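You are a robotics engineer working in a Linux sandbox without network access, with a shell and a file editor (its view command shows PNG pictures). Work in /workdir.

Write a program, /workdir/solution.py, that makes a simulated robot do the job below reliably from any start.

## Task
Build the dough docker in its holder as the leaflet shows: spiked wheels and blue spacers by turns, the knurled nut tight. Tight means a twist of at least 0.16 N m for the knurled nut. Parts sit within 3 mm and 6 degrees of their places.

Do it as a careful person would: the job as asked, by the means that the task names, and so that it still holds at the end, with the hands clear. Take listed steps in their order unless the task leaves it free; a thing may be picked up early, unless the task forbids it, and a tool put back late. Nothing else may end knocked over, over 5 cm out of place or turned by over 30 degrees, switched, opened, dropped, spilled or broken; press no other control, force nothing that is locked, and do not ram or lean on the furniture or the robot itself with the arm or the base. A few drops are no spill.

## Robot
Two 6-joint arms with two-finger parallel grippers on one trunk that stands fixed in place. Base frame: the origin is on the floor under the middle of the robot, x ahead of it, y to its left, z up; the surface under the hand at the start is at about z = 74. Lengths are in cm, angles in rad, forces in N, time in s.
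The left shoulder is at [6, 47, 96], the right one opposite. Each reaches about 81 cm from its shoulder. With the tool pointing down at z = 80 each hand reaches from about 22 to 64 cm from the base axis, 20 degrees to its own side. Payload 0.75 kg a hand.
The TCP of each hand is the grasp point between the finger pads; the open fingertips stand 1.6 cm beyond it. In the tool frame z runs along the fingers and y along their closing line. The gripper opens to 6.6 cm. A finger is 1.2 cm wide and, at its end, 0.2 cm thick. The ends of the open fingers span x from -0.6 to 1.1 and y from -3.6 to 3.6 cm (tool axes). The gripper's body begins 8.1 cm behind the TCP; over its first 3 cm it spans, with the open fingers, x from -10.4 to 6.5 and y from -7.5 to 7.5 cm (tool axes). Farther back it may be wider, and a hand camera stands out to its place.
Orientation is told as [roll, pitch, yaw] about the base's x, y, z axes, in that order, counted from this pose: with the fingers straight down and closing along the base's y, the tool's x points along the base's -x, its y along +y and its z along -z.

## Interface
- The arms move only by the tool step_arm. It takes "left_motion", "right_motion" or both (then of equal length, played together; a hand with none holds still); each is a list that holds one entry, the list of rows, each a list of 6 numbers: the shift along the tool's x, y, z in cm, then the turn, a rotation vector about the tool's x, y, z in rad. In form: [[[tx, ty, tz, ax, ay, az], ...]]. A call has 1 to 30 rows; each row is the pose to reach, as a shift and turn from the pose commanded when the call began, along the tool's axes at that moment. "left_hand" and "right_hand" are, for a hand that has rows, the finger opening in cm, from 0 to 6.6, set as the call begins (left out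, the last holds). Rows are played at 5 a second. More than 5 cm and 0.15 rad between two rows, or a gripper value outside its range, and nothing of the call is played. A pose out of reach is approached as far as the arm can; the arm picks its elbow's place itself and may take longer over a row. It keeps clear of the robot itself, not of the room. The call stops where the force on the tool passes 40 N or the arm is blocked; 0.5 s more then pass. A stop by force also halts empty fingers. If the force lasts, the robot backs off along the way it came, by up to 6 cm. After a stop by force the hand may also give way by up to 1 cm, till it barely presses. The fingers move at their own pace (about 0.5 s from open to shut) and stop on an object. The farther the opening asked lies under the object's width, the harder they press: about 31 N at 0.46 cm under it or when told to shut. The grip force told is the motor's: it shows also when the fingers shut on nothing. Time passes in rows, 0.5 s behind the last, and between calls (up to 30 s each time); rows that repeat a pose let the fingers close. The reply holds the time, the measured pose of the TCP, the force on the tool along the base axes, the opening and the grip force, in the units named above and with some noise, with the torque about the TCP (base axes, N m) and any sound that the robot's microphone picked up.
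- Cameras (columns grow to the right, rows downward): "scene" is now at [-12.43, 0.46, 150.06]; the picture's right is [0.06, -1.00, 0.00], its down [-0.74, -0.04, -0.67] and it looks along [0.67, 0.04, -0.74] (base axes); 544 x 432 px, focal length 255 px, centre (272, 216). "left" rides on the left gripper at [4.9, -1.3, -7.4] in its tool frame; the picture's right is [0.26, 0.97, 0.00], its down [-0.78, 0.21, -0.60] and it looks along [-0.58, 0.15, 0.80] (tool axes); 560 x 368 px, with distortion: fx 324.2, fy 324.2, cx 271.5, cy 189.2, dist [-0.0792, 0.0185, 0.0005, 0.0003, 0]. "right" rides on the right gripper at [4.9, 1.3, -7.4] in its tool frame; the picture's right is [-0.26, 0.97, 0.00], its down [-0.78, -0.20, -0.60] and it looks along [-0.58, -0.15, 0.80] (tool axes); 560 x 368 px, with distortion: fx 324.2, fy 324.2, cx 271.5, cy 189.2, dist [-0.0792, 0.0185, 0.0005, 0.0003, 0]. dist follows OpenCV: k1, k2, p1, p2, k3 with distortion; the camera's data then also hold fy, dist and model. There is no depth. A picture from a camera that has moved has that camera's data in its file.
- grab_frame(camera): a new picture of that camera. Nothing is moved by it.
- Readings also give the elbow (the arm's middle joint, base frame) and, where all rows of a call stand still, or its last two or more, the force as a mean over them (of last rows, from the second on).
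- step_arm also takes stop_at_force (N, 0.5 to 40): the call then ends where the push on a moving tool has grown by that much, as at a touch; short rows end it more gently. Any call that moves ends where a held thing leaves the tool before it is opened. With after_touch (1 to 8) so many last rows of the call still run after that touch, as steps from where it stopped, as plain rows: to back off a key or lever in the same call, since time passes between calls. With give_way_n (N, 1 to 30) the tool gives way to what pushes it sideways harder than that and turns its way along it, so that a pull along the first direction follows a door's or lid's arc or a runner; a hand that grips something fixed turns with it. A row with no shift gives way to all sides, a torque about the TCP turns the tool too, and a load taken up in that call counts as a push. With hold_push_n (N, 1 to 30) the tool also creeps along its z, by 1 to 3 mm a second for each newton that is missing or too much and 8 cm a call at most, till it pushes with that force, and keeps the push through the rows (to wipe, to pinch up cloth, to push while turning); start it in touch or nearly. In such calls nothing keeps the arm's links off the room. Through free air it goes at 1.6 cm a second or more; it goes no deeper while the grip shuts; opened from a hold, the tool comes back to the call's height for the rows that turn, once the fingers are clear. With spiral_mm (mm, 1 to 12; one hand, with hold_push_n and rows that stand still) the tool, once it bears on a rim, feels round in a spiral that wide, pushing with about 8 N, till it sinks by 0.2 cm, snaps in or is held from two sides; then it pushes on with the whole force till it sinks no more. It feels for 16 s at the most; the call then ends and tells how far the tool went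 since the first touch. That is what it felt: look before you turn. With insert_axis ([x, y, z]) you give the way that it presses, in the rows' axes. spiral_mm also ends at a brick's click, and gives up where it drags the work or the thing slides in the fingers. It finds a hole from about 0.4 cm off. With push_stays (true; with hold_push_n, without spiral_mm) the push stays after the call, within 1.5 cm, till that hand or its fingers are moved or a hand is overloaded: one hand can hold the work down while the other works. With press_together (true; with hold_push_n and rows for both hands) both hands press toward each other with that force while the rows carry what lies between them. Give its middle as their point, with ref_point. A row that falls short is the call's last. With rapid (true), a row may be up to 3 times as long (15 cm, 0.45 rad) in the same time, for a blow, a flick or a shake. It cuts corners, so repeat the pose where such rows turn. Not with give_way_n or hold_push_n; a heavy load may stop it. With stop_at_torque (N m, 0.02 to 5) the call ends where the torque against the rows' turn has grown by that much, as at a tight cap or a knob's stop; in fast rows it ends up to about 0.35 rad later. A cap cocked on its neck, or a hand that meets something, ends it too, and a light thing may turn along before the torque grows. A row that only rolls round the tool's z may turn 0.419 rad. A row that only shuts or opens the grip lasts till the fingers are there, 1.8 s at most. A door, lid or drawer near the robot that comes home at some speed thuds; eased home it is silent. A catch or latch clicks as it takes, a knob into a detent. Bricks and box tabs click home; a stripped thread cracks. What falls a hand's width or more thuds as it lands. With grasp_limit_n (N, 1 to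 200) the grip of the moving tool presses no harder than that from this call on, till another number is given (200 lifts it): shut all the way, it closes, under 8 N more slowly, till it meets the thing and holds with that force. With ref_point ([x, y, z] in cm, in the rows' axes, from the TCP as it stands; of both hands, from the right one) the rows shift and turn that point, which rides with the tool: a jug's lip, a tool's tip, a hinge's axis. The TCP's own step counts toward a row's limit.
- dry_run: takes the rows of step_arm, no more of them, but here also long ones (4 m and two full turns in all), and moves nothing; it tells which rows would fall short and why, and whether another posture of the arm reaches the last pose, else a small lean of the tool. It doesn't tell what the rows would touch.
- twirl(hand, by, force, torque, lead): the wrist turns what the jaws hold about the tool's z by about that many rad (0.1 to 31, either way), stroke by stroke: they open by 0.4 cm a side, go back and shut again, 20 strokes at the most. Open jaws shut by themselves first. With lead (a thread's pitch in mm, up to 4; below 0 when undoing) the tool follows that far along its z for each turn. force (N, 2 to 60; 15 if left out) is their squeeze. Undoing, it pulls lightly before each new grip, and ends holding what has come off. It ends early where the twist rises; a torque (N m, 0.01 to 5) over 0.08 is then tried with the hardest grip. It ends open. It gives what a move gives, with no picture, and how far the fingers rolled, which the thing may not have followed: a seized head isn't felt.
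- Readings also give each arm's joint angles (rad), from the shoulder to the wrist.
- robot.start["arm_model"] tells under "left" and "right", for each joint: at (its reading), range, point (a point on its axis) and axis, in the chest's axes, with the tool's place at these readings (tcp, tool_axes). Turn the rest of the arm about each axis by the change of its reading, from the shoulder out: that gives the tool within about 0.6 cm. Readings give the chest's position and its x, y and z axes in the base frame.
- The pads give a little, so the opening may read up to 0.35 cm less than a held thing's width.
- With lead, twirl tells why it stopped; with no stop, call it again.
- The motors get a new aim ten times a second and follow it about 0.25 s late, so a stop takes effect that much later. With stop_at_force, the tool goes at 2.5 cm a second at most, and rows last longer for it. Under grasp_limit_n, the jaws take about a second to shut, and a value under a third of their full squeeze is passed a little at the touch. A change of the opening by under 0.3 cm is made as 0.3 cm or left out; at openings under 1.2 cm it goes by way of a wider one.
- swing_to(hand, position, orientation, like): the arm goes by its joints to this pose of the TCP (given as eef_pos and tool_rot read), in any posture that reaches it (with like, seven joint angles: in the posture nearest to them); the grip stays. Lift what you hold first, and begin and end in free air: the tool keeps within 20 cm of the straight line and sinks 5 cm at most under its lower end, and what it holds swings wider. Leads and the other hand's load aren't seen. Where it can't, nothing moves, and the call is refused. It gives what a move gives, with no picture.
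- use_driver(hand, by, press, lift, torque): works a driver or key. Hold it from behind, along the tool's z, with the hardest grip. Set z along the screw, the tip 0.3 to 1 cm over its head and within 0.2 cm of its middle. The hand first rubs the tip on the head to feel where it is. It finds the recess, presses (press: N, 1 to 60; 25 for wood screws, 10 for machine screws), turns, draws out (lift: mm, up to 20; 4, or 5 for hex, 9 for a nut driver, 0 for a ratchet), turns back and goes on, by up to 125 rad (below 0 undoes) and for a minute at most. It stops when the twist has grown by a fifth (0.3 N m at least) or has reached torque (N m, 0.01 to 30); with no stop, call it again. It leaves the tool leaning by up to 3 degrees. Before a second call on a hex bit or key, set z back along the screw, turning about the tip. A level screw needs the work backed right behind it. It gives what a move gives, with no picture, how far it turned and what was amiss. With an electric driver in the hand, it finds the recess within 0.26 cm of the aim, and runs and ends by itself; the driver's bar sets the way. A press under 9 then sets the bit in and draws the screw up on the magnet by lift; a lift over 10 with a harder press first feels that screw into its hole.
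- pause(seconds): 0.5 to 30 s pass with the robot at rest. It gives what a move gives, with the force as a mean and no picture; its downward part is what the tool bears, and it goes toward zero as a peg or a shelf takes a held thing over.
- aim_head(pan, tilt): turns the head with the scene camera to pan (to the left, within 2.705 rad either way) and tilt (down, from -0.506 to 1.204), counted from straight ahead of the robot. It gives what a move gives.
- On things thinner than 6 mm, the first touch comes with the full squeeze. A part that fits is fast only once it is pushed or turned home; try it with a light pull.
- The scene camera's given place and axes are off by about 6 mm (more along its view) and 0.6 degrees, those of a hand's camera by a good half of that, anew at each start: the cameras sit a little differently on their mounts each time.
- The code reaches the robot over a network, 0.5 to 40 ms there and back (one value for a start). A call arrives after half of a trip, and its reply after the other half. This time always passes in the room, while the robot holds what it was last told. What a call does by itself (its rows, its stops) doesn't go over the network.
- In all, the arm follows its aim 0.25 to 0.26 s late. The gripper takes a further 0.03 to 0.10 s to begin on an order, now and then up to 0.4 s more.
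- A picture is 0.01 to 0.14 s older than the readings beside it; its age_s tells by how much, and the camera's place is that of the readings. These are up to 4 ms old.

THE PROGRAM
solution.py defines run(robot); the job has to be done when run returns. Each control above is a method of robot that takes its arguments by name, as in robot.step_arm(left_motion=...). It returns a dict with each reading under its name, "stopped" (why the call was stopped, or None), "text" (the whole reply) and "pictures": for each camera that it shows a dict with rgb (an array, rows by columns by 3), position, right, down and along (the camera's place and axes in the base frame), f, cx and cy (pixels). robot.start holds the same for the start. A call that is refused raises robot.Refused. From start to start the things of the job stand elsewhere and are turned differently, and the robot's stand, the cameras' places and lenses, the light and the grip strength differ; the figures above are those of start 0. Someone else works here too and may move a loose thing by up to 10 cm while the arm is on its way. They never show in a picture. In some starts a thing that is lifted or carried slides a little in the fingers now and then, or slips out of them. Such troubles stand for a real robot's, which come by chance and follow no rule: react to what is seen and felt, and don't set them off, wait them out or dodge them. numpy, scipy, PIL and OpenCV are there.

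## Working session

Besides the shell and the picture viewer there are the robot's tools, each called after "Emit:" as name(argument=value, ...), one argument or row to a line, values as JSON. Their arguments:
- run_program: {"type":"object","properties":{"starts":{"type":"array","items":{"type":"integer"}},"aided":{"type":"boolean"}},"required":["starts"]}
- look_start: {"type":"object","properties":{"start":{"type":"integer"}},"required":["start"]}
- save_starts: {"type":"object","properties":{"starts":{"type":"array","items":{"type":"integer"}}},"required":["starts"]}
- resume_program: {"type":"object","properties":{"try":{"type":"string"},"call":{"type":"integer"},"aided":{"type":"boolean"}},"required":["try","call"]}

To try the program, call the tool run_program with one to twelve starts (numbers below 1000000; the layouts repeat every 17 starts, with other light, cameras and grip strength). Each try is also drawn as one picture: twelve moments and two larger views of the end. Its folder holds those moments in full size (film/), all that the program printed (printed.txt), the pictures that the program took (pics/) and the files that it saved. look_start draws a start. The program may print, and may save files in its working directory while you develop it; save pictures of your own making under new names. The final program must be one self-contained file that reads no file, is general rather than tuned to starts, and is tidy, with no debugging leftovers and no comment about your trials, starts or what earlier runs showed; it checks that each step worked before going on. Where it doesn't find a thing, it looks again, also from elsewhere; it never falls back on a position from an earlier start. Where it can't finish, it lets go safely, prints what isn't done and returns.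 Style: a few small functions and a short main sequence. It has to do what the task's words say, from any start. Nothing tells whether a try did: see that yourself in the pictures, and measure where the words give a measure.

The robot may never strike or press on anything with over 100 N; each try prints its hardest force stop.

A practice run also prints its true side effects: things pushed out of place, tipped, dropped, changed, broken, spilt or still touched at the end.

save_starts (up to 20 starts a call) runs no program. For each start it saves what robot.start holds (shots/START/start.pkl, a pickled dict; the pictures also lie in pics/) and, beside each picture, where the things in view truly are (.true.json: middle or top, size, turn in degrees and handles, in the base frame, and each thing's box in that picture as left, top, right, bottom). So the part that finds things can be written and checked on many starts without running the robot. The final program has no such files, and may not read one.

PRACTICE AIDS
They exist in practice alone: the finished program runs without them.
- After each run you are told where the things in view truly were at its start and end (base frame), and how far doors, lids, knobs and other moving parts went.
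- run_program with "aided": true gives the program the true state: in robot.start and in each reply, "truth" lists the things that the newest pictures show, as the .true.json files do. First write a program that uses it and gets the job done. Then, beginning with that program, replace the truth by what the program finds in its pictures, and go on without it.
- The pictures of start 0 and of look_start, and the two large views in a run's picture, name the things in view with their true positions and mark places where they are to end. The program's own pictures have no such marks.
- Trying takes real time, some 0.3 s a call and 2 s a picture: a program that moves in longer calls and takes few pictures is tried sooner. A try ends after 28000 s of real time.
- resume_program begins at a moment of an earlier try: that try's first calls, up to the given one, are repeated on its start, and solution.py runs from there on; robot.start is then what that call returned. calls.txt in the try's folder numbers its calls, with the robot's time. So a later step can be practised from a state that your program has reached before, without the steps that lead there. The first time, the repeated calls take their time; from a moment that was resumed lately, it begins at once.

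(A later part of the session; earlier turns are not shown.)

```bash
cd /workdir && cat src/a_geo.py src/b_models.py src/c_view.py
```

```text
"""Builds the dough docker in its holder: the frame, wheels and spacers by turns, the nut.

Lengths are in cm, angles in rad, and a pose is a 4 x 4 matrix in the base frame.
"""
from collections import Counter, namedtuple
from contextlib import suppress
from itertools import product

import cv2
import numpy as np
from scipy.spatial.transform import Rotation

TABLE = 74.0


class Unfinished(Exception):
    """A step could not be done."""


# ---------------------------------------------------------------- poses and shapes

def shift(x=0.0, y=0.0, z=0.0):
    pose = np.eye(4)
    pose[:3, 3] = x, y, z
    return pose


def turn(x=0.0, y=0.0, z=0.0):
    pose = np.eye(4)
    pose[:3, :3] = cv2.Rodrigues(np.array([x, y, z], float))[0]
    return pose


def moved(step):
    """The pose of a shift and a rotation vector, given as six numbers."""
    return shift(*step[:3]) @ turn(*step[3:6])


def step_between(start, end):
    """The shift and rotation vector that lead from one pose to another, in the first's axes."""
    pose = inverse(start) @ end
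    return np.r_[pose[:3, 3], Rotation.from_matrix(pose[:3, :3]).as_rotvec()]


def apply(pose, points):
    return np.asarray(points, float) @ pose[:3, :3].T + pose[:3, 3]


def lifted(pose, height):
    return shift(z=height) @ pose


def heading(pose):
    return np.arctan2(pose[1, 0], pose[0, 0])


def upright(point, yaw=0.0):
    return shift(*point) @ turn(z=yaw)


def on_table(x, y, yaw=0.0):
    return upright((x, y, TABLE), yaw)


def tool(point, yaw, lean=0.0):
    """A tool pose with a level closing line; the fingers lean toward the camera's side, yaw."""
    return upright(point, yaw) @ turn(y=-lean) @ turn(x=np.pi)


def line(start, end, pitch=1.5):
    """The poses on the straight way from start to end."""
    step = step_between(start, end)
    count = int(max(norm(step[:3]) / pitch, norm(step[3:]) / 0.1)) + 1
    return [start @ moved(step * k / count) for k in range(1, count + 1)]


def ring(radius, z, count=32):
    angles = np.arange(count) * 2 * np.pi / count
    return np.c_[radius * np.cos(angles), radius * np.sin(angles), np.full(count, z)]


def lathed(*profile, count=32):
    """The corners of a round body about z, from (radius, z) pairs."""
    return np.vstack([ring(radius, z, count) for radius, z in profile])


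def block(xs, ys, zs):
    return np.array([(x, y, z) for x in xs for y in ys for z in zs], float)


inverse, norm = np.linalg.inv, np.linalg.norm


# ---------------------------------------------------------------- the things

# A solid is convex. Its edge lists the changes of (light, green, blue) of which one is met on
# leaving it, each scaled to 1; against numbers the solids behind that edge, 0 for none.
Solid = namedtuple("Solid", "corners edge against", defaults=(None, (0,)))
# A kind of thing: its solids, its patches of colour from above, the turns in which it is sought,
# its radius and height if it is round, the pose in which it lies, and the support that a fit needs.
Kind = namedtuple("Kind", "name solids patches turns radius height lying least", defaults=(0, 0, np.eye(4), 0.7))
# Something that stands in a hand's way: a rectangle grown by a radius, up to a height.
Obstacle = namedtuple("Obstacle", "pose half radius top")


class Thing:
    def __init__(self, kind, pose):
        self.kind, self.pose = kind, pose


def placed(pose, solids):
    return [solid._replace(corners=apply(pose, solid.corners)) for solid in solids]


TO_GREEN, TO_LIGHT, TO_DARK, FROM_BLUE = [(0, 25, 0)], [(5, 0, 0)], [(-5, 0, 0)], [(0, 0, -5)]
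TO_ANY = TO_GREEN + TO_LIGHT + TO_DARK
DARK, STEEL, CREAM, BLUE, WOOD = range(5)
ALONG_X = turn(y=np.pi / 2)

SOCKET, RING_TOP, RING_RADIUS = shift(-7.5, 0, 0), 2.6, 1.8
PLATE = block((-12.5, 12.5), (-5, 5), (0.2, 0.95))
HOLDER = Kind("holder", [
    Solid(PLATE, TO_GREEN),
    Solid(apply(SOCKET, ring(RING_RADIUS, RING_TOP)), TO_DARK, (0, 1)),
    Solid(apply(SOCKET, ring(0.845, RING_TOP)), TO_LIGHT, (2,)),
    Solid(block((6, 8.44), (-2.19, 2.19), (1, 10.7)), TO_GREEN),
], {DARK: [PLATE]}, np.radians(range(0, 180, 3)))

# The frame's origin is its threaded tip; z runs up the axle and x along the handle.
FOOT, COLLAR, THREAD, WIRE_X, HANDLE_Z = -16.0, -12.6, -1.4, 5.0, -7.12
SEAT = SOCKET @ shift(z=17.2)


def frame_solids(edge, girth=1.0):
    """The steel rods, which seem thinner where their sides mirror the table, then the handle."""
    handle = shift(z=HANDLE_Z) @ ALONG_X
    rods = [(np.eye(4), 0.8, FOOT + 0.05, -14.6), (shift(z=-13.62) @ ALONG_X, 0.37, 1, WIRE_X - 0.9),
            (np.eye(4), 1.1, -14.6, COLLAR - 0.08), (shift(WIRE_X), 0.37, -12.7, HANDLE_Z - 0.9),
            (handle, 0.37, WIRE_X + 0.9, 8), (np.eye(4), 0.5, COLLAR, THREAD), (np.eye(4), 0.39, THREAD, -0.05)]
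    return ([Solid(apply(pose, lathed((radius * girth, start), (radius * girth, end))), edge)
             for pose, radius, start, end in rods]
            + [Solid(apply(handle, lathed((0.9, 8.03), (1.31, 9.3), (1.31, 18.6), (0.9, 19.2))), [(0, 0, 3)])])


def lying_frame(side):
    """The frame lying on one side or the other, about its middle."""
    lying = shift(-8, -8 * side, 1.48) @ turn(x=side * (np.pi / 2 - 0.025))
    solids = [solid._replace(edge=TO_GREEN) for solid in placed(lying, frame_solids(None, 0.85))]
    patches = {STEEL: [solid.corners for solid in solids[:-1]], WOOD: [solids[-1].corners]}
    return Kind("frame", solids, patches, np.radians(range(0, 360, 4)), lying=lying, least=0.5)


FRAME, LYING_FRAMES = Kind("frame", frame_solids(TO_ANY), {}, []), [lying_frame(1), lying_frame(-1)]
PINCH = shift(z=-2.3)  # where fingers hold the axle, and about which point it is seen from above
FRAME_FROM_ABOVE = placed(inverse(PINCH), [
    *frame_solids(None)[3:5], frame_solids(None)[1], Solid(ring(1.1, COLLAR), TO_DARK + TO_GREEN),
    *frame_solids(None)[5:], Solid(ring(0.29, 0), TO_LIGHT + TO_GREEN, (0, 6))])
FRAME_BALLS = np.array([(0, 0, z, 1.2) for z in range(-15, 0, 3)] + [(4.5, 0, -13, 1.2)]
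                       + [(x, 0, HANDLE_Z, 1.7) for x in range(6, 20, 3)])

SPIKES = [apply(shift(z=0.7) @ turn(z=k * np.pi / 6) @ ALONG_X, lathed((0.28, 1.8), (0.135, 2.78), count=8))
          for k in range(12)]
WHEEL = Kind("wheel", [Solid(spike, TO_GREEN + TO_DARK) for spike in SPIKES] + [
    Solid(lathed((1.8, 0.35), (1.8, 1.05)), TO_GREEN + TO_DARK),
    Solid(ring(0.54, 1.4), TO_LIGHT + TO_DARK, (13,)),
], {CREAM: SPIKES + [ring(1.8, 0)]}, np.radians(range(0, 30, 6)), 2.8, 1.4)
SPACER = Kind("spacer", [
    Solid(lathed((1.0, 0), (1.0, 1.0)), FROM_BLUE),
    Solid(ring(0.55, 1.0), TO_LIGHT + TO_DARK, (1,)),
], {BLUE: [ring(1.0, 0)]}, [0.0], 1.0, 1.0)
NUT = Kind("nut", [
    Solid(ring(1.325, 1.5), TO_GREEN + TO_DARK),
    Solid(ring(0.415, 1.5), TO_LIGHT + TO_DARK, (1,)),
], {STEEL: [ring(1.3, 0)]}, [0.0], 1.35, 1.5)
STACK = [WHEEL, SPACER] * 4 + [WHEEL]
ORDER = [FRAME, *STACK, NUT]
UPRIGHT = {kind.name: kind for kind in ORDER}


def on_rim(kind, solids, least):
    lying = shift(-kind.height / 2, 0, kind.radius) @ ALONG_X
    return kind._replace(solids=placed(lying, solids), turns=np.radians(range(0, 360, 30)),
                         height=2 * kind.radius, lying=lying, least=least)


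NUT_ON_RIM = on_rim(NUT, [Solid(lathed((0.85, 0), (0.85, 0.5)), TO_ANY),
                          Solid(lathed((1.35, 0.5), (1.35, 1.5)), TO_ANY)], 0.52)
NUT_ON_HEAD = NUT._replace(lying=shift(z=NUT.height) @ turn(x=np.pi), least=0.49, solids=[
    Solid(ring(1.325, 1.0), TO_GREEN + TO_DARK),
    Solid(lathed((0.85, 1.0), (0.85, 1.5)), TO_LIGHT + TO_DARK, (0, 1)),
    Solid(ring(0.415, 1.5), TO_LIGHT + TO_DARK, (2,))])
# The ways in which each thing may come to lie.
RESTS = {"frame": LYING_FRAMES, "wheel": [WHEEL], "spacer": [SPACER, on_rim(SPACER, SPACER.solids[:1], 0.7)],
         "nut": [NUT, NUT_ON_HEAD, NUT_ON_RIM]}

TIP = block((-0.2, 0.8), (0, 0.17), (1.65,))
KNUCKLE = np.array([(-1.47, 0.35, -2), (1.6, 0.35, -2), (-1.47, 1.78, -2), (1.5, 1.78, -2)])


def finger_solids(opening):
    """The ends of the two fingers, then the rest of them, in the tool's axes."""
    middle = (TIP.mean(0) + 3 * KNUCKLE) / 4 + (TIP[[0, 2, 1, 3]] - TIP.mean(0)) / 4
    pieces = [(np.r_[TIP, middle], TO_LIGHT), (np.r_[middle, block((-3.2, 2.6), (0.5, 3.6), (-5.5,))], None)]
    return [Solid((corners + (0, opening / 2, 0)) * (1, side, 1), edge)
            for corners, edge in pieces for side in (1, -1)]


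# ---------------------------------------------------------------- pictures

Fit = namedtuple("Fit", "pose support covariance")


def sample(image, pixels):
    pixels = pixels.astype(np.float32)
    return cv2.remap(image, pixels[..., 0], pixels[..., 1], cv2.INTER_LINEAR)


def best_of(fits):
    return max(fits, key=lambda fit: fit.support, default=Fit(None, 0.0, None))


def camera_pose(picture):
    pose = shift(*picture["position"])
    axes = np.c_[picture["right"], picture["down"], picture["along"]]
    pose[:3, :3] = Rotation.from_matrix(axes).as_matrix()
    return pose


class View:
    """A picture, its camera's pose, and the pixels that are hidden by known things."""

    def __init__(self, picture, pose):
        self.picture, self.pose = picture, pose
        self.rgb = cv2.GaussianBlur(picture["rgb"].astype(np.float32), (0, 0), 0.7)
        red, green, blue = cv2.split(np.log(cv2.GaussianBlur(self.rgb, (0, 0), 0.7) + 6))
        self.colour = np.dstack([(red + green + blue) / 3, green - (red + blue) / 2, blue - red])
        self.hidden = np.ones(red.shape, np.uint8)
        self.hidden[3:-3, 3:-3] = 0

    def project(self, points):
        local = apply(inverse(self.pose), points)
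        flat = np.clip(local[..., :2] / np.maximum(local[..., 2:], 0.5), -2, 2)
        k1, k2 = self.picture.get("dist", (0, 0))[:2]
        square = (flat ** 2).sum(-1, keepdims=True)
        flat = flat * (1 + k1 * square + k2 * square ** 2)
        return flat * self.picture["f"] + (self.picture["cx"], self.picture["cy"])

    def outline(self, corners):
        """Points along the outline of a convex body, their pixels and the outward normals."""
        local = apply(inverse(self.pose), corners)
        flat = local[:, :2] / np.maximum(local[:, 2:], 0.5) * self.picture["f"]
        hull = cv2.convexHull(flat.astype(np.float32), returnPoints=False)[:, 0]
        hull = np.r_[hull, hull[0]]
        along = np.r_[0, np.cumsum(norm(np.diff(flat[hull], axis=0), axis=1))]
        stops = np.linspace(0, along[-1], int(np.clip(along[-1] / 3, 12, 250)), endpoint=False)
        points, ahead = (np.array([np.interp(stops + extra, along, column)
                                   for column in corners[hull].T]).T for extra in (0.3, 0.4))
        pixels = self.project(points)
        tangents = self.project(ahead) - pixels
        return points, pixels, tangents[:, ::-1] * (1, -1) / (norm(tangents, axis=1)[:, None] + 1e-9)

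    def hide(self, solids, pose, margin=4):
        for solid in placed(pose, solids):
            if apply(inverse(self.pose), solid.corners)[:, 2].min() > -1:
                pixels = self.outline(solid.corners)[1].astype(np.int32)
                cv2.fillPoly(self.hidden, [pixels], 1)
                cv2.polylines(self.hidden, [pixels], True, 1, 2 * margin + 1)

    def edges(self, solids, pose, span):
        """Seeks each solid's outline within span pixels of where the pose puts it.

        Gives the points sought, the pixels found, the normals, and which were found.
        """
        outlines = [self.outline(apply(pose, solid.corners)) for solid in solids]
        labels = np.zeros_like(self.hidden)
        for number, (_, pixels, _) in enumerate(outlines, 1):
            cv2.fillPoly(labels, [np.round(pixels).astype(np.int32)], number)
        labels[self.hidden > 0] = 255
        offsets = np.arange(-span - 2, span + 2.1, 0.5)
        results = []
        for number, (solid, (points, pixels, normals)) in enumerate(zip(solids, outlines), 1):
            outside, inside = (labels[tuple(np.clip(np.round(pixels + side * normals).astype(int)[:, ::-1],
                                                    0, np.array(labels.shape) - 1).T)] for side in (2.5, -2))
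            keep = np.isin(outside, solid.against) & (inside <= number)
            if solid.edge is None or not keep.any():
                continue
            probes = pixels[keep, None] + offsets[:, None] * normals[keep, None]
            rgb, colour = sample(self.rgb, probes), sample(self.colour, probes)
            slope = norm(rgb[:, 6:-2] - rgb[:, 2:-6], axis=2)
            change = (colour[:, 8:] - colour[:, :-8]) @ np.transpose(solid.edge)
            match = np.clip(change.max(2), 0, 1) * (sample(self.hidden, probes)[:, 4:-4] == 0)
            peak = (slope[:, 1:-1] >= slope[:, :-2]) & (slope[:, 1:-1] > slope[:, 2:])
            score = peak * (match * np.sqrt(slope) * np.exp(-(offsets[4:-4] / span) ** 2))[:, 1:-1]
            rows, best = np.arange(len(score)), score.argmax(1) + 1
            before, at, after = (slope[rows, best + k] for k in (-1, 0, 1))
            found = offsets[best + 4] + np.clip((after - before) / (8 * at - 4 * before - 4 * after + 1e-6), -0.5, 0.5)
            results.append((points[keep], pixels[keep] + found[:, None] * normals[keep], normals[keep],
                            (match[rows, best] > 0.5) & (score.max(1) > 0)))
        return [np.concatenate(part) for part in zip(*results)]

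    def fit(self, solids, guess, spread, spans=(8, 5, 3, 2)):
        """Moves the guessed pose, within about spread, till the solids' outlines lie on edges.

        The support is the share of the visible outline that then has an edge within a pixel.
        A seventh unknown takes up the blur, which puts all edges a little out or in.
        """
        state, stiffness = np.zeros(7), np.diag(1 / np.r_[spread, 0.4] ** 2)
        for span in spans:
            pose = guess @ moved(state)
            found = self.edges(solids, pose, span)
            if not found or found[3].sum() < 10:
                return Fit(guess, 0.0, None)
            points, pixels, normals, good = found
            points = apply(inverse(pose), points)

            def misses(state):
                projected = self.project(apply(guess @ moved(state), points))
                return ((projected - pixels) * normals).sum(1) + state[6]

            for scale in (span / 2, span / 3, span / 4):
                miss = misses(state)
                slopes = np.array([misses(state + 1e-5 * unit) - miss for unit in np.eye(7)]) / 1e-5
                weighted = slopes * good / (1 + (miss / scale) ** 2) ** 2
                covariance = inverse(weighted @ slopes.T + stiffness)
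                state = state - covariance @ (weighted @ miss + stiffness @ state)
        return Fit(guess @ moved(state), np.mean(good & (abs(misses(state)) < 1)), covariance[:6, :6])

    def seek(self, solids, guess, spread, reach, spans=(12, 8, 5, 3, 2)):
        """As fit, but unless that is plainly right, also from starts up to reach across the picture."""
        fits, steps = [self.fit(solids, guess, spread, spans)], np.linspace(-reach, reach, 5)
        if fits[0].support < 0.8:
            starts = block(steps, steps, [0]) @ self.pose[:3, :3].T
            fits += [self.fit(solids, shift(*start) @ guess, spread, spans) for start in starts]
        return best_of(fits)
```

```bash
cd /workdir && cat src/d_arm.py src/e_maps.py
```

```text
# ---------------------------------------------------------------- the arms

UPPER_ARM, FOREARM, HAND = np.array([5.955, 0, 30]), 30.0, 19.98
LOWEST = np.array([-3.0, -1.7, 0.3, -3.0, 0.15, -3.03])
HIGHEST = np.array([3.0, 1.215, 3.05, 3.0, 2.17, 3.03])
SPARE = np.array([0.1, 0.04, 0.33, 0.2, 0.15, 0.1])
OPEN = 6.6
# Balls (x, y, z, radius) that enclose the hand, and a finger whose pad lies at y = 0.
HAND_BALLS = np.array([(0, 5.5, -9.2, 2.4), (0, -5.5, -9.2, 2.4), (0, 0, -10, 3.2), (4.7, 1, -8.6, 2.2),
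                       (4.7, -1, -8.6, 2.2), (-6, 0, -12.2, 3), (-10, 0, -12.2, 4.2), (0, 0, -15, 4), (0, 0, -20, 4)])
FINGER_BALLS = np.array([(0.3, 0.1, 1.2, 0.55), (0.25, 0.45, 0.2, 0.9), (0.1, 0.9, -1.6, 1.4),
                         (0, 1.5, -4.2, 2.3), (0, 2, -7, 2.3)])


class Arm:
    """An arm with soft, sticky joints whose readings are off by fixed errors.

    Joints are given as they are read; poses as they truly are.
    """

    def __init__(self, robot, side, errors):
        self.robot, self.side = robot, side
        self.sign = 1 if side == "left" else -1
        self.shoulder = np.array([6, 47 * self.sign, 96.0])
        self.rest = tool((34, 42 * self.sign, TABLE + 27), np.pi - 0.5 * self.sign)
        self.errors = errors  # of the six joints, then of the camera's mount
        self.sag = np.zeros(6)
        self.held = None  # a thing, with its pose in the tool's axes
        self.read(robot.start)
        self.aim = self.forward(self.joints)
        self.mount = inverse(self.aim) @ camera_pose(robot.start["pictures"][side])
        self.mount[:3, 3] = 4.855, -1.29 * self.sign, -7.385

    def links(self, joints):
        """The poses of the elbow and of the TCP."""
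        elbow = shift(*self.shoulder) @ turn(z=joints[0]) @ turn(y=joints[1]) @ shift(*UPPER_ARM) @ turn(y=joints[2])
        wrist = elbow @ shift(z=FOREARM) @ turn(z=joints[3]) @ turn(y=joints[4]) @ turn(z=joints[5])
        return elbow, wrist @ shift(z=HAND)

    def forward(self, joints):
        return self.links(joints)[1]

    def backward(self, pose):
        x, y, z = pose[:3, 3] - HAND * pose[:3, 2] - self.shoulder
        upper, kink = norm(UPPER_ARM), np.arctan2(UPPER_ARM[0], UPPER_ARM[2])
        bend = np.arccos(np.clip((x * x + y * y + z * z - upper ** 2 - FOREARM ** 2) / (2 * upper * FOREARM), -1, 1))
        pitch = np.arctan2(np.hypot(x, y), z) - np.arctan2(FOREARM * np.sin(bend), upper + FOREARM * np.cos(bend))
        wrist = turn(y=-pitch - bend) @ turn(z=-np.arctan2(y, x)) @ pose
        return np.array([np.arctan2(y, x), pitch - kink, bend + kink, np.arctan2(wrist[1, 2], wrist[0, 2]),
                         np.arccos(np.clip(wrist[2, 2], -1, 1)), np.arctan2(wrist[2, 1], -wrist[2, 0])])

    def joints_for(self, pose):
        return self.backward(pose) - self.errors[:6]

    def reaches(self, pose, spare=1.0):
        joints = self.joints_for(pose)
        return (joints > LOWEST + spare * SPARE).all() and (joints < HIGHEST - spare * SPARE).all()

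    def eased(self, pose, point):
        """The pose, leaned about a point toward the shoulder as far as the arm's reach asks."""
        axis = np.cross((0, 0, 1), self.shoulder - point)
        for lean in (0, 0.1, 0.2):
            leaned = shift(*point) @ turn(*lean * axis / norm(axis)) @ shift(*-point) @ pose
            if self.reaches(leaned):
                break
        return leaned

    @property
    def pose(self):
        return self.forward(self.joints + self.errors[:6])

    def camera(self, joints, errors):
        return self.forward(joints + errors[:6]) @ self.mount @ moved(errors[6:])

    def balls(self, joints, opening=None, bare=False):
        """Balls that enclose the forearm, the hand and, unless bare, its load."""
        elbow, pose = self.links(joints + self.errors[:6])
        finger = FINGER_BALLS + (0, (self.opening if opening is None else opening) / 2, 0, 0)
        hand = np.r_[HAND_BALLS, finger, finger * (1, -1, 1, 1)]
        if self.held and not bare:
            kind = self.held.kind
            load = FRAME_BALLS if kind is FRAME else np.array([(0, 0, kind.height / 2, kind.radius)])
            hand = np.r_[hand, np.c_[apply(self.held.pose, load[:, :3]), load[:, 3]]]
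        forearm = apply(elbow, [(0, 0, z) for z in (0, 8, 16, 24)])
        return np.r_[np.c_[apply(pose, hand[:, :3]), hand[:, 3]], np.c_[forearm, [4] * 4]]

    def path(self, stops):
        """Joint angles through some stops, as far apart as rows may be."""
        path = [stops[0]]
        for stop in stops[1:]:
            fine = [self.forward(joints) for joints in np.linspace(path[-1], stop, 7)]
            steps = np.array([step_between(*pair) for pair in zip(fine, fine[1:])])
            count = 6 * max(norm(steps[:, :3], axis=1).max() / 4.7, norm(steps[:, 3:], axis=1).max() / 0.14)
            path += list(np.linspace(path[-1], stop, int(count) + 2)[1:])
        return path

    def steadied(self, joints):
        """Like the given joint angles, but such that a frame that hangs from the fingers stays upright."""
        if not (self.held and self.opening < 1.5 and self.held.kind is FRAME):
            return joints
        frame = self.forward(joints) @ self.held.pose
        steady = self.backward(upright(frame[:3, 3], heading(frame)) @ inverse(self.held.pose))
        return np.clip(np.r_[steady[:5], joints[5]], LOWEST, HIGHEST)

    def read(self, reply):
        pose = shift(*reply[self.side + "_eef_pos"])
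        pose[:3, :3] = Rotation.from_euler("xyz", reply[self.side + "_tool_rot"]).as_matrix()
        self.joints = self.backward(pose @ turn(y=np.pi))
        self.opening, self.squeeze = reply[self.side + "_opening"], reply[self.side + "_gripper_force"]
        self.push, self.twist = reply[self.side + "_contact_force"][2], pose[:3, 2] @ reply[self.side + "_torque"]
        self.stopped = reply.get("stopped") or ""

    def look(self):
        picture = self.robot.grab_frame(camera=self.side)["pictures"][self.side]
        return View(picture, self.camera(self.joints, self.errors))

    def friction(self, joints):
        """How far the aim must lead each joint to move it."""
        reach = norm(self.forward(joints)[:2, 3] - self.shoulder[:2])
        return np.array([4, 2 + 0.15 * reach, 4.5, 1.5, 1.5, 4]) / 1000

    def play(self, aims, opening=None, **options):
        """Plays the aims as rows; tells whether all were played."""
        for first in range(0, len(aims), 30):
            rows = aims[first:first + 30]
            call = {self.side + "_motion": [[step_between(self.aim, pose).tolist() for pose in rows]]}
            if opening is not None:
                call[self.side + "_hand"] = float(opening)
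            reply = self.robot.step_arm(**call, **options)
            self.read(reply)
            short = self.stopped or "out of reach" in reply["text"]
            if "measured one" in self.stopped:
                self.aim = self.forward(self.joints)
            else:
                self.aim = self.forward(self.joints - self.sag) if short or "hold_push_n" in options else rows[-1]
            if self.held and self.squeeze < 5:
                self.let_go(OPEN)
                raise Unfinished(f"something slipped out of the {self.side} hand")
            if short:
                return False
        return True

    def grip(self, opening, **options):
        self.play([self.aim] * 4, opening, **options)

    def let_go(self, opening):
        self.held = None
        self.grip(opening)

    def roll(self, angle, pace=0.41, **options):
        """Turns the last joint alone to an angle."""
        by = angle - self.backward(self.aim)[5]
        steps = np.linspace(0, by, int(abs(by) / pace) + 2)
        return self.play([self.aim @ turn(z=step) for step in steps], **options)

    def follow(self, path, opening=None, free=True):
        """Moves through a list of joint angles, leading each joint by its friction.

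        In free air, what is left of the lag is taken as the sag of the joints.
        """
        aims, before = [self.aim], self.joints
        for joints in np.clip(path, LOWEST, HIGHEST):
            way = np.sign(joints - before) * (abs(joints - before) > 0.0008)
            lead, before = way * self.friction(joints), joints
            aim = self.forward(joints - self.sag + lead)
            step = step_between(aims[-1], aim)
            aims += [aim] if norm(step[:3]) < 4.9 and norm(step[3:]) < 0.147 else line(aims[-1], aim, 4.5)
        played = self.play(aims[1:] + aims[-1:], opening)
        if played and free:
            self.sag += (self.joints - joints) * abs(way)
        return played

    def slide(self, goal, opening=None, free=True, pitch=1.5):
        """Moves straight to a pose."""
        return self.follow([self.joints_for(pose) for pose in line(self.pose, goal, pitch)], opening, free)

    def miss(self, goal):
        step = step_between(self.pose, goal)
        return max(norm(step[:3]), 6 * norm(step[3:]))

    def settle(self, goal, within=0.1, tries=4):
        """Moves straight to a pose and corrects till the readings show that it is there."""
        for _ in range(tries):
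            if self.miss(goal) < within:
                return True
            self.slide(goal)
        return self.miss(goal) < within

    def sink(self, goal):
        """Comes slowly down to a pose; tells how high over it the hand stays."""
        self.slide(goal, free=False, pitch=0.7)
        return self.pose[2, 3] - goal[2, 3]

    def land(self, goal, feel=1.2):
        """Comes down till the hand bears on something, at most by feel under a pose, and eases off there."""
        free = self.push
        for depth in np.arange(-0.3, feel + 0.1, 0.3):
            before = self.pose[2, 3]
            lag = self.sink(lifted(goal, -depth))
            if self.push > free + 7 or (lag > 0.3 and before - self.pose[2, 3] < 0.12):
                break
        self.sink(lifted(goal, self.pose[2, 3] - goal[2, 3] + 0.05))


# ---------------------------------------------------------------- the table from above

CELL, CORNER = 0.25, np.array([12.0, -62.0])
GRID = np.moveaxis(np.mgrid[:300, :496], 0, 2) * CELL + CORNER


def cell(point):
    return tuple(np.clip(np.round((np.asarray(point)[..., :2] - CORNER) / CELL).astype(int),
                         0, np.array(GRID.shape[:2]) - 1).T)


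def disc(radius):
    size = 2 * int(radius / CELL) + 1
    return cv2.getStructuringElement(cv2.MORPH_ELLIPSE, (size, size))


class Overhead:
    """A view laid out just over the table, as shares of the colours that things have.

    Where the holder's plate is known to be, its dark top counts as bare table.
    """

    def __init__(self, view, plate=False):
        pixels = view.project(np.dstack([GRID, np.full(GRID.shape[:2], TABLE + 1)]))
        self.seen = sample(1 - view.hidden, pixels) > 0
        light, green, blue = cv2.split(sample(view.colour, pixels))
        smooth = cv2.blur(green, (9, 9)) - 0.3 * cv2.blur(abs(blue), (9, 9))
        self.colours = np.zeros((5, *light.shape), np.float32)
        self.table = self.light = np.zeros_like(self.seen)
        if self.seen.sum() < 100:
            return
        table = self.seen & (smooth >= np.percentile(smooth[self.seen], 75))
        other = np.clip((np.median(green[table]) - green - 0.025) / 0.05, 0, 1)
        blue = blue - np.median(blue[table])
        around = cv2.medianBlur(np.clip(light * 40, 0, 255).astype(np.uint8), 41) / 40
        self.colours[BLUE] = np.clip((blue - 0.15) / 0.2, 0, 1)
        self.colours[WOOD] = np.clip((-blue - 0.3) / 0.2, 0, 1)
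        grey = other * (1 - self.colours[BLUE]) * (1 - self.colours[WOOD])
        self.colours[DARK] = other * np.clip((np.percentile(light[table], 90) + 0.1 - light) / 0.2, 0, 1)
        self.colours[CREAM] = cream = grey * np.clip((light - around) / 0.15, 0, 1)
        self.colours[STEEL] = np.where(plate, cream, grey * np.clip((light - around + 0.5) / 0.3, 0, 1))
        self.table = self.seen & (np.where(plate, cream, other) < 0.5) & (self.colours[BLUE] < 0.5)
        self.light = self.seen & ~self.table & (light > np.median(light[table]) - 0.1)

    def matches(self, kind, least):
        """The places where the kind's patches show, and not around them: (score, pose), best first."""
        reach = int(max(norm(patch[:, :2], axis=1).max() for patch in sum(kind.patches.values(), [])) / CELL) + 8
        coarse = 2 if reach > 30 else 1
        shrink = lambda image: cv2.blur(np.float32(image), (coarse, coarse))[::coarse, ::coarse]
        images = {colour: shrink(self.colours[colour] * self.seen) for colour in kind.patches}
        scores = np.zeros((len(kind.turns), *shrink(self.seen).shape), np.float32)
        for score, yaw in zip(scores, kind.turns):
            for colour, patches in kind.patches.items():
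                shape = np.zeros((2 * reach + 1,) * 2, np.uint8)
                for patch in patches:
                    corners = apply(turn(z=yaw), patch)[:, 1::-1] / CELL + reach
                    cv2.fillConvexPoly(shape, cv2.convexHull(np.int32(corners * 16)), 1, shift=4)
                around = cv2.dilate(shape, disc(1.3)) - cv2.dilate(shape, disc(0.3))
                kernel = shrink(shape) / shrink(shape).sum() - shrink(around) / shrink(around).sum()
                score += cv2.filter2D(images[colour], -1, kernel, borderType=cv2.BORDER_CONSTANT) / len(images)
        best = scores.max(0)
        peaks = np.argwhere((best > least) & (best == cv2.dilate(best, disc(max(kind.radius, 1.5)))))
        found = [(best[i, j], on_table(*GRID[i * coarse, j * coarse], kind.turns[scores[:, i, j].argmax()]))
                 for i, j in peaks]
        return sorted(found, key=lambda match: -match[0])

    def share(self, pose, inner, outer):
        """How much of a band round a place is seen to be bare table."""
        distance = norm(GRID - pose[:2, 3], axis=2)
        return self.table[(distance >= inner) & (distance < outer)].mean()
```

```bash
cd /workdir && cat src/f_bench.py src/g_survey.py
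```

```text
# ---------------------------------------------------------------- the bench and what lies on it

# A way to do something: the poses that an arm goes through, and the width of what it grips.
Option = namedtuple("Option", "cost arm poses width", defaults=(None,))
YAWS = np.radians(range(0, 360, 15))
ROBOT_BASE = Obstacle(shift(-33, 0, 0), (50, 70), 0.6, 84.0)
ON_TABLE = np.array([1, 1, 0.05, 0.005, 0.005, 0.2])


def footprint(thing):
    """What a thing that lies or stands on the table keeps a hand away from."""
    if thing.kind is HOLDER:
        return [Obstacle(thing.pose, (12.5, 5), 0, TABLE + 0.7),
                Obstacle(thing.pose @ SOCKET, (0, 0), RING_RADIUS, TABLE + RING_TOP),
                Obstacle(thing.pose @ shift(7.2), (1.25, 2.2), 0, TABLE + 10.9)]
    if thing.kind.radius:
        return [Obstacle(thing.pose, (0, 0), thing.kind.radius, thing.pose[2, 3] + thing.kind.height)]
    boxes = [(solid.corners.min(0), solid.corners.max(0)) for solid in thing.kind.solids]
    return [Obstacle(thing.pose @ shift(*(low + high) / 2), (high - low)[:2] / 2, 0, TABLE + high[2])
            for low, high in boxes]


def gap(obstacle, points):
    """How far points lie beside an obstacle."""
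    flat = (points[..., :2] - obstacle.pose[:2, 3]) @ obstacle.pose[:2, :2]
    beyond = abs(flat) - obstacle.half
    return norm(np.maximum(beyond, 0), axis=-1) + np.minimum(beyond.max(-1), 0) - obstacle.radius


def overlaps(thing, others, margin=0.0):
    """Whether a thing's outline comes within a margin of any of the others."""
    corners = apply(thing.pose, np.vstack([solid.corners for solid in thing.kind.solids]))
    return any(gap(obstacle, corners).min() < margin for other in others for obstacle in footprint(other))


def likeness(joints, postures, falloff):
    """A cost for being near any of some postures."""
    return sum(3 * np.exp(-falloff * norm(joints - posture)) for posture in postures)


def wide(width):
    """The opening with which to come at a thing."""
    return min(OPEN, width + 1.8)


class Bench:
    """Both arms, what is known of the table, and how to get about over it."""

    def __init__(self, robot):
        self.robot = robot
        self.state = np.zeros(30)  # the errors of both arms, the holder's x, y and yaw, and the head's errors in these
        self.doubt = np.diag(np.r_[([0.02] * 3 + [0.05] * 3 + [0.3] * 3 + [0.004] * 3) * 2, [1.2, 1.2, 0.015] * 2] ** 2)
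        self.left, self.right = Arm(robot, "left", self.state[:12]), Arm(robot, "right", self.state[12:24])
        self.arms = [self.left, self.right]
        self.holder = None
        self.things = []
        self.built = []
        self.bare = np.zeros(GRID.shape[:2], bool)
        self.seen = np.zeros(GRID.shape[:2], bool)
        self.room = 50 - GRID[..., 0]  # how far each place is from the leaflet
        self.shunned = []  # postures in which the present step went wrong
        self.asides = [0.0, 0.0]  # how far beside its place the axle's top has been seen
        self.chance = np.random.default_rng(0)

    @property
    def seat(self):
        return self.holder.pose @ SEAT

    def free_arms(self, point):
        """The arms that hold nothing, the nearest to a point first."""
        return sorted((arm for arm in self.arms if not arm.held), key=lambda arm: norm(arm.shoulder - point))

    def loose(self):
        """How many things of each name should be lying on the table."""
        return (Counter(kind.name for kind in ORDER[len(self.built):])
                - Counter(arm.held.kind.name for arm in self.arms if arm.held))

    def missing(self):
        return self.loose() - Counter(thing.kind.name for thing in self.things)

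    def lying(self, kind):
        return [thing for thing in self.things if thing.kind.name == kind.name]

    def frame_is_out(self):
        """Whether the frame is known to lie on the table or to be in a hand."""
        return bool(self.lying(FRAME)) or any(arm.held and arm.held.kind is FRAME for arm in self.arms)

    def way_upright(self, top):
        """The shift across the holder from the axle's top to where that is mostly seen, with the frame upright."""
        across = self.seat[:3, 1]
        self.asides.append(across @ (top - self.seat[:3, 3]))
        return across * (np.median(self.asides[-13:]) - self.asides[-1])

    def inside(self, points):
        """How far points lie within the table top, as far as it has been seen."""
        top = np.zeros(self.bare.shape, np.uint8)
        cv2.fillConvexPoly(top, cv2.convexHull(cv2.findNonZero(cv2.erode(np.uint8(self.bare), disc(1)))), 1)
        return cv2.distanceTransform(top, cv2.DIST_L2, 5)[cell(points)] * CELL

    def other(self, arm):
        return self.right if arm is self.left else self.left

    def obstacles(self, but=()):
        """All that stands in a hand's way but the given things; the holder's fork and the handle in it always do."""
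        obstacles = [ROBOT_BASE] + [part for thing in self.things if thing not in but for part in footprint(thing)]
        if self.holder:
            plate, socket, fork = footprint(self.holder)
            if not self.frame_is_out():
                socket = socket._replace(radius=WHEEL.radius, top=self.seat[2, 3])
                obstacles.append(Obstacle(self.holder.pose @ shift(4), (7, 0), 1.3, TABLE + 11.4))
            obstacles += [fork] + [plate, socket] * (self.holder not in but)
        return obstacles

    def clearance(self, balls, obstacles, others):
        """The least gap between some balls and the obstacles, the leaflet or the other arm's balls."""
        centres, radii = balls[:, :3], balls[:, 3]
        height = centres[:, 2] - TABLE
        beside = np.array([gap(obstacle, centres) for obstacle in obstacles] + [self.room[cell(centres)] + 0.25 * height])
        above = centres[:, 2] - np.array([obstacle.top for obstacle in obstacles] + [TABLE + 27])[:, None]
        gaps = np.hypot(np.maximum(beside, 0), np.maximum(above, 0)) + np.minimum(np.maximum(beside, above), 0)
        apart = norm(centres[:, None] - others[:, :3], axis=2) - others[:, 3]
        return (np.minimum(gaps.min(0), apart.min(1)) - radii).min()

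    def choose(self, options, but=()):
        """The cheapest option whose poses are all in reach and clear once an empty other hand is parked, or None."""
        obstacles, ranked = self.obstacles(but), []
        for option in options:
            arm = option.arm
            if all(arm.reaches(pose) for pose in option.poses):
                path = [arm.joints_for(pose) for pose in option.poses]
                strain = np.maximum(0, 3 - np.minimum(path - LOWEST, HIGHEST - np.array(path)) / SPARE).max(0).sum()
                effort = 0.3 * abs(path[0] - arm.joints).max() + 0.3 * strain + likeness(path[0], self.shunned, 2)
                ranked.append((option.cost + effort, option, path))
        best, least = None, np.inf
        for cost, option, path in sorted(ranked, key=lambda entry: entry[0]):
            if cost < least:
                balls = np.vstack([option.arm.balls(joints, option.width and wide(option.width)) for joints in path])
                other = self.other(option.arm)
                others = other.balls(other.joints if other.held else other.joints_for(other.rest), bare=other.held in but)
                room = self.clearance(balls, obstacles, others)
                cost += 2 * max(0, 1.2 - room)
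                if room > 0 and cost < least:
                    best, least = option._replace(cost=cost), cost
        return best

    def route(self, arm, goal):
        """Joint angles that lead to a pose without touching anything, by a detour if need be."""
        obstacles = self.obstacles() + [Obstacle(np.eye(4), (200, 200), 0, TABLE)]
        start, end, rest = arm.joints, arm.joints_for(goal), arm.joints_for(arm.rest)
        others = self.other(arm).balls(self.other(arm).joints)
        at_ends = min(self.clearance(arm.balls(joints), obstacles, others) for joints in (start, end))
        lifts = [np.array([0, -lift, 0, 0, 0, 0]) for lift in (0.12, 0.25, 0.4, 0.6)]
        back = arm.joints_for(arm.pose @ shift(z=-8))
        asides = self.chance.normal(0, 0.3, (40, 6))
        detours = ([[]] + [stops for lift in lifts for stops in ([(start + end) / 2 + lift], [start + lift, end + lift])]
                   + [[back, end + lift] for lift in lifts] + [[start + lift, rest, end + lift] for lift in lifts]
                   + [[(start + end) / 2 + aside] for aside in asides])
        tried = []
        for stops in detours:
            path = arm.path(np.clip([start, *stops, end], LOWEST, HIGHEST))
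            path = arm.path([start, *map(arm.steadied, path[1:-1]), path[-1]])
            checked = path[1:] + [(one + two) / 2 for one, two in zip(path, path[1:])]
            tried.append((self.clearance(np.vstack([arm.balls(joints) for joints in checked]), obstacles, others), path[1:]))
            if tried[-1][0] >= min(2.5, at_ends - 0.3):
                break
        room, path = max(tried, key=lambda entry: entry[0])
        if room < min(0.7, at_ends - 0.5):
            raise Unfinished(f"no free way for the {arm.side} arm")
        return path

    def travel(self, arm, goal, opening=None):
        """Takes a hand through free air to a pose, first parking the other if it is empty."""
        if goal is not arm.rest and not self.other(arm).held:
            self.park(self.other(arm))
        for _ in range(3):
            if arm.follow(self.route(arm, goal), opening):
                return
        raise Unfinished(f"the {arm.side} arm was stopped on its way")

    def park(self, arm):
        if arm.miss(arm.rest) > 5:
            self.travel(arm, arm.rest)

    def look(self, arm):
        """A picture by a hand's camera, with the fingers marked as hiding what is behind them."""
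        view = arm.look()
        view.hide(finger_solids(arm.opening), arm.pose)
        return view

    def work(self):
        """The solids of the holder and of what stands in it."""
        stack = [Solid(lathed((2.8, COLLAR), (2.8, 0)))] * (len(self.built) > 1)
        return HOLDER.solids + placed(SEAT, FRAME.solids + stack) * bool(self.built)

    def find_holder(self, view, spread):
        """The holder's pose by its plate; what stands on the plate tells which way round it is."""
        solids, fits = self.work(), []
        starts = [pose @ turn(z=yaw) @ shift(along) for _, pose in Overhead(view).matches(HOLDER, 0.3)[:2]
                  for yaw in (0, np.pi) for along in (0, -1.2, 1.2)]
        for start in starts + ([self.holder.pose] if self.holder else []):
            fit = view.fit(solids, start, spread, (14, 10, 7, 5, 3, 2))
            rest = view.fit([Solid(PLATE)] + solids[1:], fit.pose, [0.03] * 3 + [0.001] * 3, (2,))
            fits.append((fit.support + rest.support, fit))
        return max(fits, key=lambda entry: entry[0])[1] if fits else best_of([])

    def enter(self, view, overhead, thing, score):
        """Enters a thing whose outline is seen, or a missing one by its colour alone; tells whether it did."""
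        kind, point = thing.kind, thing.pose[:3, 3]
        if gap(footprint(self.holder)[0], point) < 0:
            ray = view.pose[:3, 3] - point
            thing.pose = shift(*ray * PLATE[:, 2].max() / ray[2]) @ thing.pose
        fit = view.fit(kind.solids, thing.pose, ON_TABLE, (5, 3, 2))
        same = [old for old in self.lying(kind) if not kind.radius or overlaps(old, [thing], 0.5)]
        alone = overhead.share(thing.pose, kind.radius + 0.8, kind.radius + 1.4) > 0.9
        if fit.support > kind.least + 0.05 * (not kind.radius):
            thing.pose = fit.pose
        elif same or not self.missing()[kind.name] or not (alone if kind is NUT else kind is SPACER or score > 0.55):
            return False
        self.things = [old for old in self.things if old not in same] + [thing]
        return True

    def note(self, view):
        """Enters the loose things that a view shows, and drops those that have left their place."""
        view.hide([Solid(block((15, 17.5), (y, y + 10), (TABLE + 3, 83.5))) for y in range(-70, 70, 10)], np.eye(4))
        view.hide(self.work()[1:], self.holder.pose)
        overhead, found = Overhead(view, gap(footprint(self.holder)[0], GRID) < 0.4), []
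        self.things = [old for old in self.things if overhead.share(old.pose, 0, (old.kind.radius or 4) + 1) < 0.97]
        for group in [LYING_FRAMES] * ("frame" in self.loose()) + [[WHEEL], [SPACER], [NUT]]:
            matches = [(score, Thing(kind, pose)) for kind in group for score, pose in overhead.matches(kind, 0.3)[:9]]
            for score, thing in sorted(matches, key=lambda match: -match[0]):
                if (self.room[cell(thing.pose[:3, 3])] > 1 and not overlaps(thing, found, -0.3)
                        and self.enter(view, overhead, thing, score)):
                    found.append(thing)
        self.bare[overhead.seen] = overhead.table[overhead.seen]
        self.seen |= cv2.erode(np.uint8(overhead.seen), disc(2)) > 0

    def viewpoints(self, arm, point, distance, slant=0.0):
        """Poses from which the camera sees a point in front of the fingers, best at some slant."""
        sight = arm.mount[:3, 3] + distance * np.array([-np.sin(0.43), 0, np.cos(0.43)])
        poses = [(abs(abs(lean - 0.43) - slant), tool(point, yaw, lean) @ shift(*-sight))
                 for yaw in YAWS for lean in (-0.45, -0.2, 0.1, 0.4, 0.7, 0.95)]
        return [Option(cost, arm, [pose]) for cost, pose in poses if (pose @ arm.mount)[0, 3] > 23]

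    def look_at(self, point, distance, slant=0.0):
        """Looks at a point with the free hand that is best placed for it, if any is."""
        option = self.choose([one for arm in self.free_arms(point) for one in self.viewpoints(arm, point, distance, slant)])
        if option:
            self.travel(option.arm, option.poses[0], OPEN)
        return option and self.look(option.arm)

    def learn(self, predict, seen, noise):
        """Kalman update of the state by a pose seen in a camera's axes; refuses a wild one."""
        state = self.state.copy()
        for _ in range(3):
            expected = predict(state)
            slopes = np.array([step_between(expected, predict(state + 1e-5 * unit)) for unit in np.eye(30)]).T / 1e-5
            miss = step_between(expected, seen) + slopes @ (state - self.state)
            weight = inverse(slopes @ self.doubt @ slopes.T + noise)
            gain = self.doubt @ slopes.T @ weight
            state = self.state + gain @ miss
        if miss @ weight @ miss > 40:
            return False
        self.state[:] = state
        self.doubt -= gain @ slopes @ self.doubt
        return True

    def errors_in(self, state, arm):
        return state[:12] if arm is self.left else state[12:24]

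    def learn_mount(self, arm):
        """Finds how the camera sits on its mount, from the outline of the fingers."""
        view = arm.look()
        fits = [view.fit(finger_solids(arm.opening), arm.pose @ shift(*offset), [0.4] * 3 + [0.008] * 3, (24, 16, 10, 6, 3, 2))
                for offset in block(*[(-0.3, 0, 0.3)] * 3)]
        fit = best_of(fits)
        return fit.support > 0.85 and self.learn(
            lambda state: inverse(arm.mount @ moved(self.errors_in(state, arm)[6:])), inverse(view.pose) @ fit.pose,
            fit.covariance + np.diag([0.01] * 3 + [0.004] * 3) ** 2)

    def learn_from_holder(self, arm, view):
        """Learns the arm's errors and the holder's place from a view of the holder."""
        def predict(state):
            return inverse(arm.camera(arm.joints, self.errors_in(state, arm))) @ on_table(*state[24:27])

        fit = self.find_holder(view, [1.5] * 3 + [0.06] * 3)
        fit = fit.support > 0.6 and view.fit(self.work(), fit.pose, [3] * 3 + [0.1] * 3, (4, 3, 2))
        if not fit or fit.support < 0.68 or np.trace(fit.covariance[:3, :3]) > 0.1:
            return False
        noise = fit.covariance + np.diag([0.12, 0.12, 0.25, 0.015, 0.015, 0.005]) ** 2
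        if not self.learn(predict, inverse(view.pose) @ fit.pose, noise):
            return False
        view.pose = arm.camera(arm.joints, arm.errors)
        self.holder = Thing(HOLDER, on_table(*self.state[24:27]))
        return True

    def learn_from_head(self, view, seen):
        """Takes the holder's place anew from where the head sees it, less the head's errors."""
        self.state[24:27] = np.r_[seen[:2, 3], heading(seen)] - self.state[27:]
        self.doubt[24:27] = -self.doubt[27:]
        self.doubt[:, 24:27] = -self.doubt[:, 27:]
        self.doubt[24:27, 24:27] += np.diag([0.2, 0.2, 0.01]) ** 2
        self.holder = Thing(HOLDER, on_table(*self.state[24:27]))
        view.pose = self.holder.pose @ inverse(on_table(*seen[:2, 3], heading(seen))) @ view.pose


# ---------------------------------------------------------------- getting to know the bench

def learn_mounts(bench):
    """Looks at each hand's fingers against the table, from its rest or from further in."""
    for arm in bench.arms:
        for inward in (0, 8, 16):
            bench.travel(arm, shift(y=-inward * arm.sign) @ arm.rest, OPEN)
            if bench.learn_mount(arm):
                break


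def head_view(bench):
    for arm in bench.arms:
        bench.park(arm)
    picture = bench.robot.grab_frame(camera="scene")["pictures"]["scene"]
    return View(picture, camera_pose(picture))


def find_leaflet(bench, view):
    """Keeps the hands from the wide light patches in the far half of the table."""
    light = np.uint8(Overhead(view).light & (GRID[..., 0] > 45) & (abs(GRID[..., 1]) < 45))
    light = cv2.morphologyEx(light, cv2.MORPH_OPEN, disc(0.5))
    outlines = cv2.findContours(light, cv2.RETR_EXTERNAL, cv2.CHAIN_APPROX_SIMPLE)[0]
    free = np.ones_like(light)
    for outline in outlines:
        if cv2.contourArea(outline) * CELL ** 2 > 80:
            cv2.fillConvexPoly(free, cv2.convexHull(outline), 0)
    outside, inside = (cv2.distanceTransform(side, cv2.DIST_L2, 5) * CELL for side in (free, 1 - free))
    bench.room = np.minimum(outside, 50) - inside


def locate_holder(bench):
    """Finds the holder with the head's camera, turning the head if need be; gives that view."""
    for pan, tilt in ((0, 0.9), (0.15, 1.0), (-0.15, 0.8), (0, 0.7)):
        view = head_view(bench)
        fit = bench.find_holder(view, [2, 2, 0.3, 0.01, 0.01, 0.1])
        if fit.support > 0.5:
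            bench.learn_from_head(view, fit.pose)
            return view
        bench.robot.aim_head(pan=pan, tilt=tilt)
    raise Unfinished("the holder is not to be seen")


def calibrate(bench, arm, count):
    """Learns an arm's errors and the holder's place from some views of the holder, in unlike postures."""
    used, failed = [], 0
    while len(used) - failed < count:
        option = bench.choose([one._replace(cost=one.cost + likeness(arm.joints_for(one.poses[0]), used, 1))
                               for one in bench.viewpoints(arm, bench.holder.pose[:3, 3], 33)])
        if option is None or failed == 5:
            raise Unfinished(f"the {arm.side} camera does not find the holder")
        bench.travel(arm, option.poses[0], OPEN)
        used.append(arm.joints)
        view = bench.look(arm)
        if bench.learn_from_holder(arm, view):
            bench.note(view)
        elif (failed := failed + 1) % 2 == 0:
            locate_holder(bench)


def search(bench):
    """Looks over the table, where it is least seen, till all the loose things are known; tells whether they are."""
    area = (GRID[..., 0] > 18) & (GRID[..., 0] < 72) & (abs(GRID[..., 1]) < 52) & (bench.room > 1)
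    for distance in (30, 26):
        while bench.missing():
            unseen = cv2.blur(np.float32(area & ~bench.seen), (61, 61)) * (area & ~bench.seen)
            unseen /= 1 + (GRID[..., 1] / 30) ** 2
            if unseen.max() < 0.02:
                break
            spot = GRID.reshape(-1, 2)[unseen.argmax()]
            view = bench.look_at(np.r_[spot, TABLE], distance)
            if view:
                bench.note(view)
            bench.seen |= norm(GRID - spot, axis=2) < 6
        bench.seen[:] = False
    return not bench.missing()


def survey(bench):
    learn_mounts(bench)
    view = locate_holder(bench)
    find_leaflet(bench, view)
    bench.note(view)
    for arm in bench.arms:
        calibrate(bench, arm, 3)
    search(bench)
```

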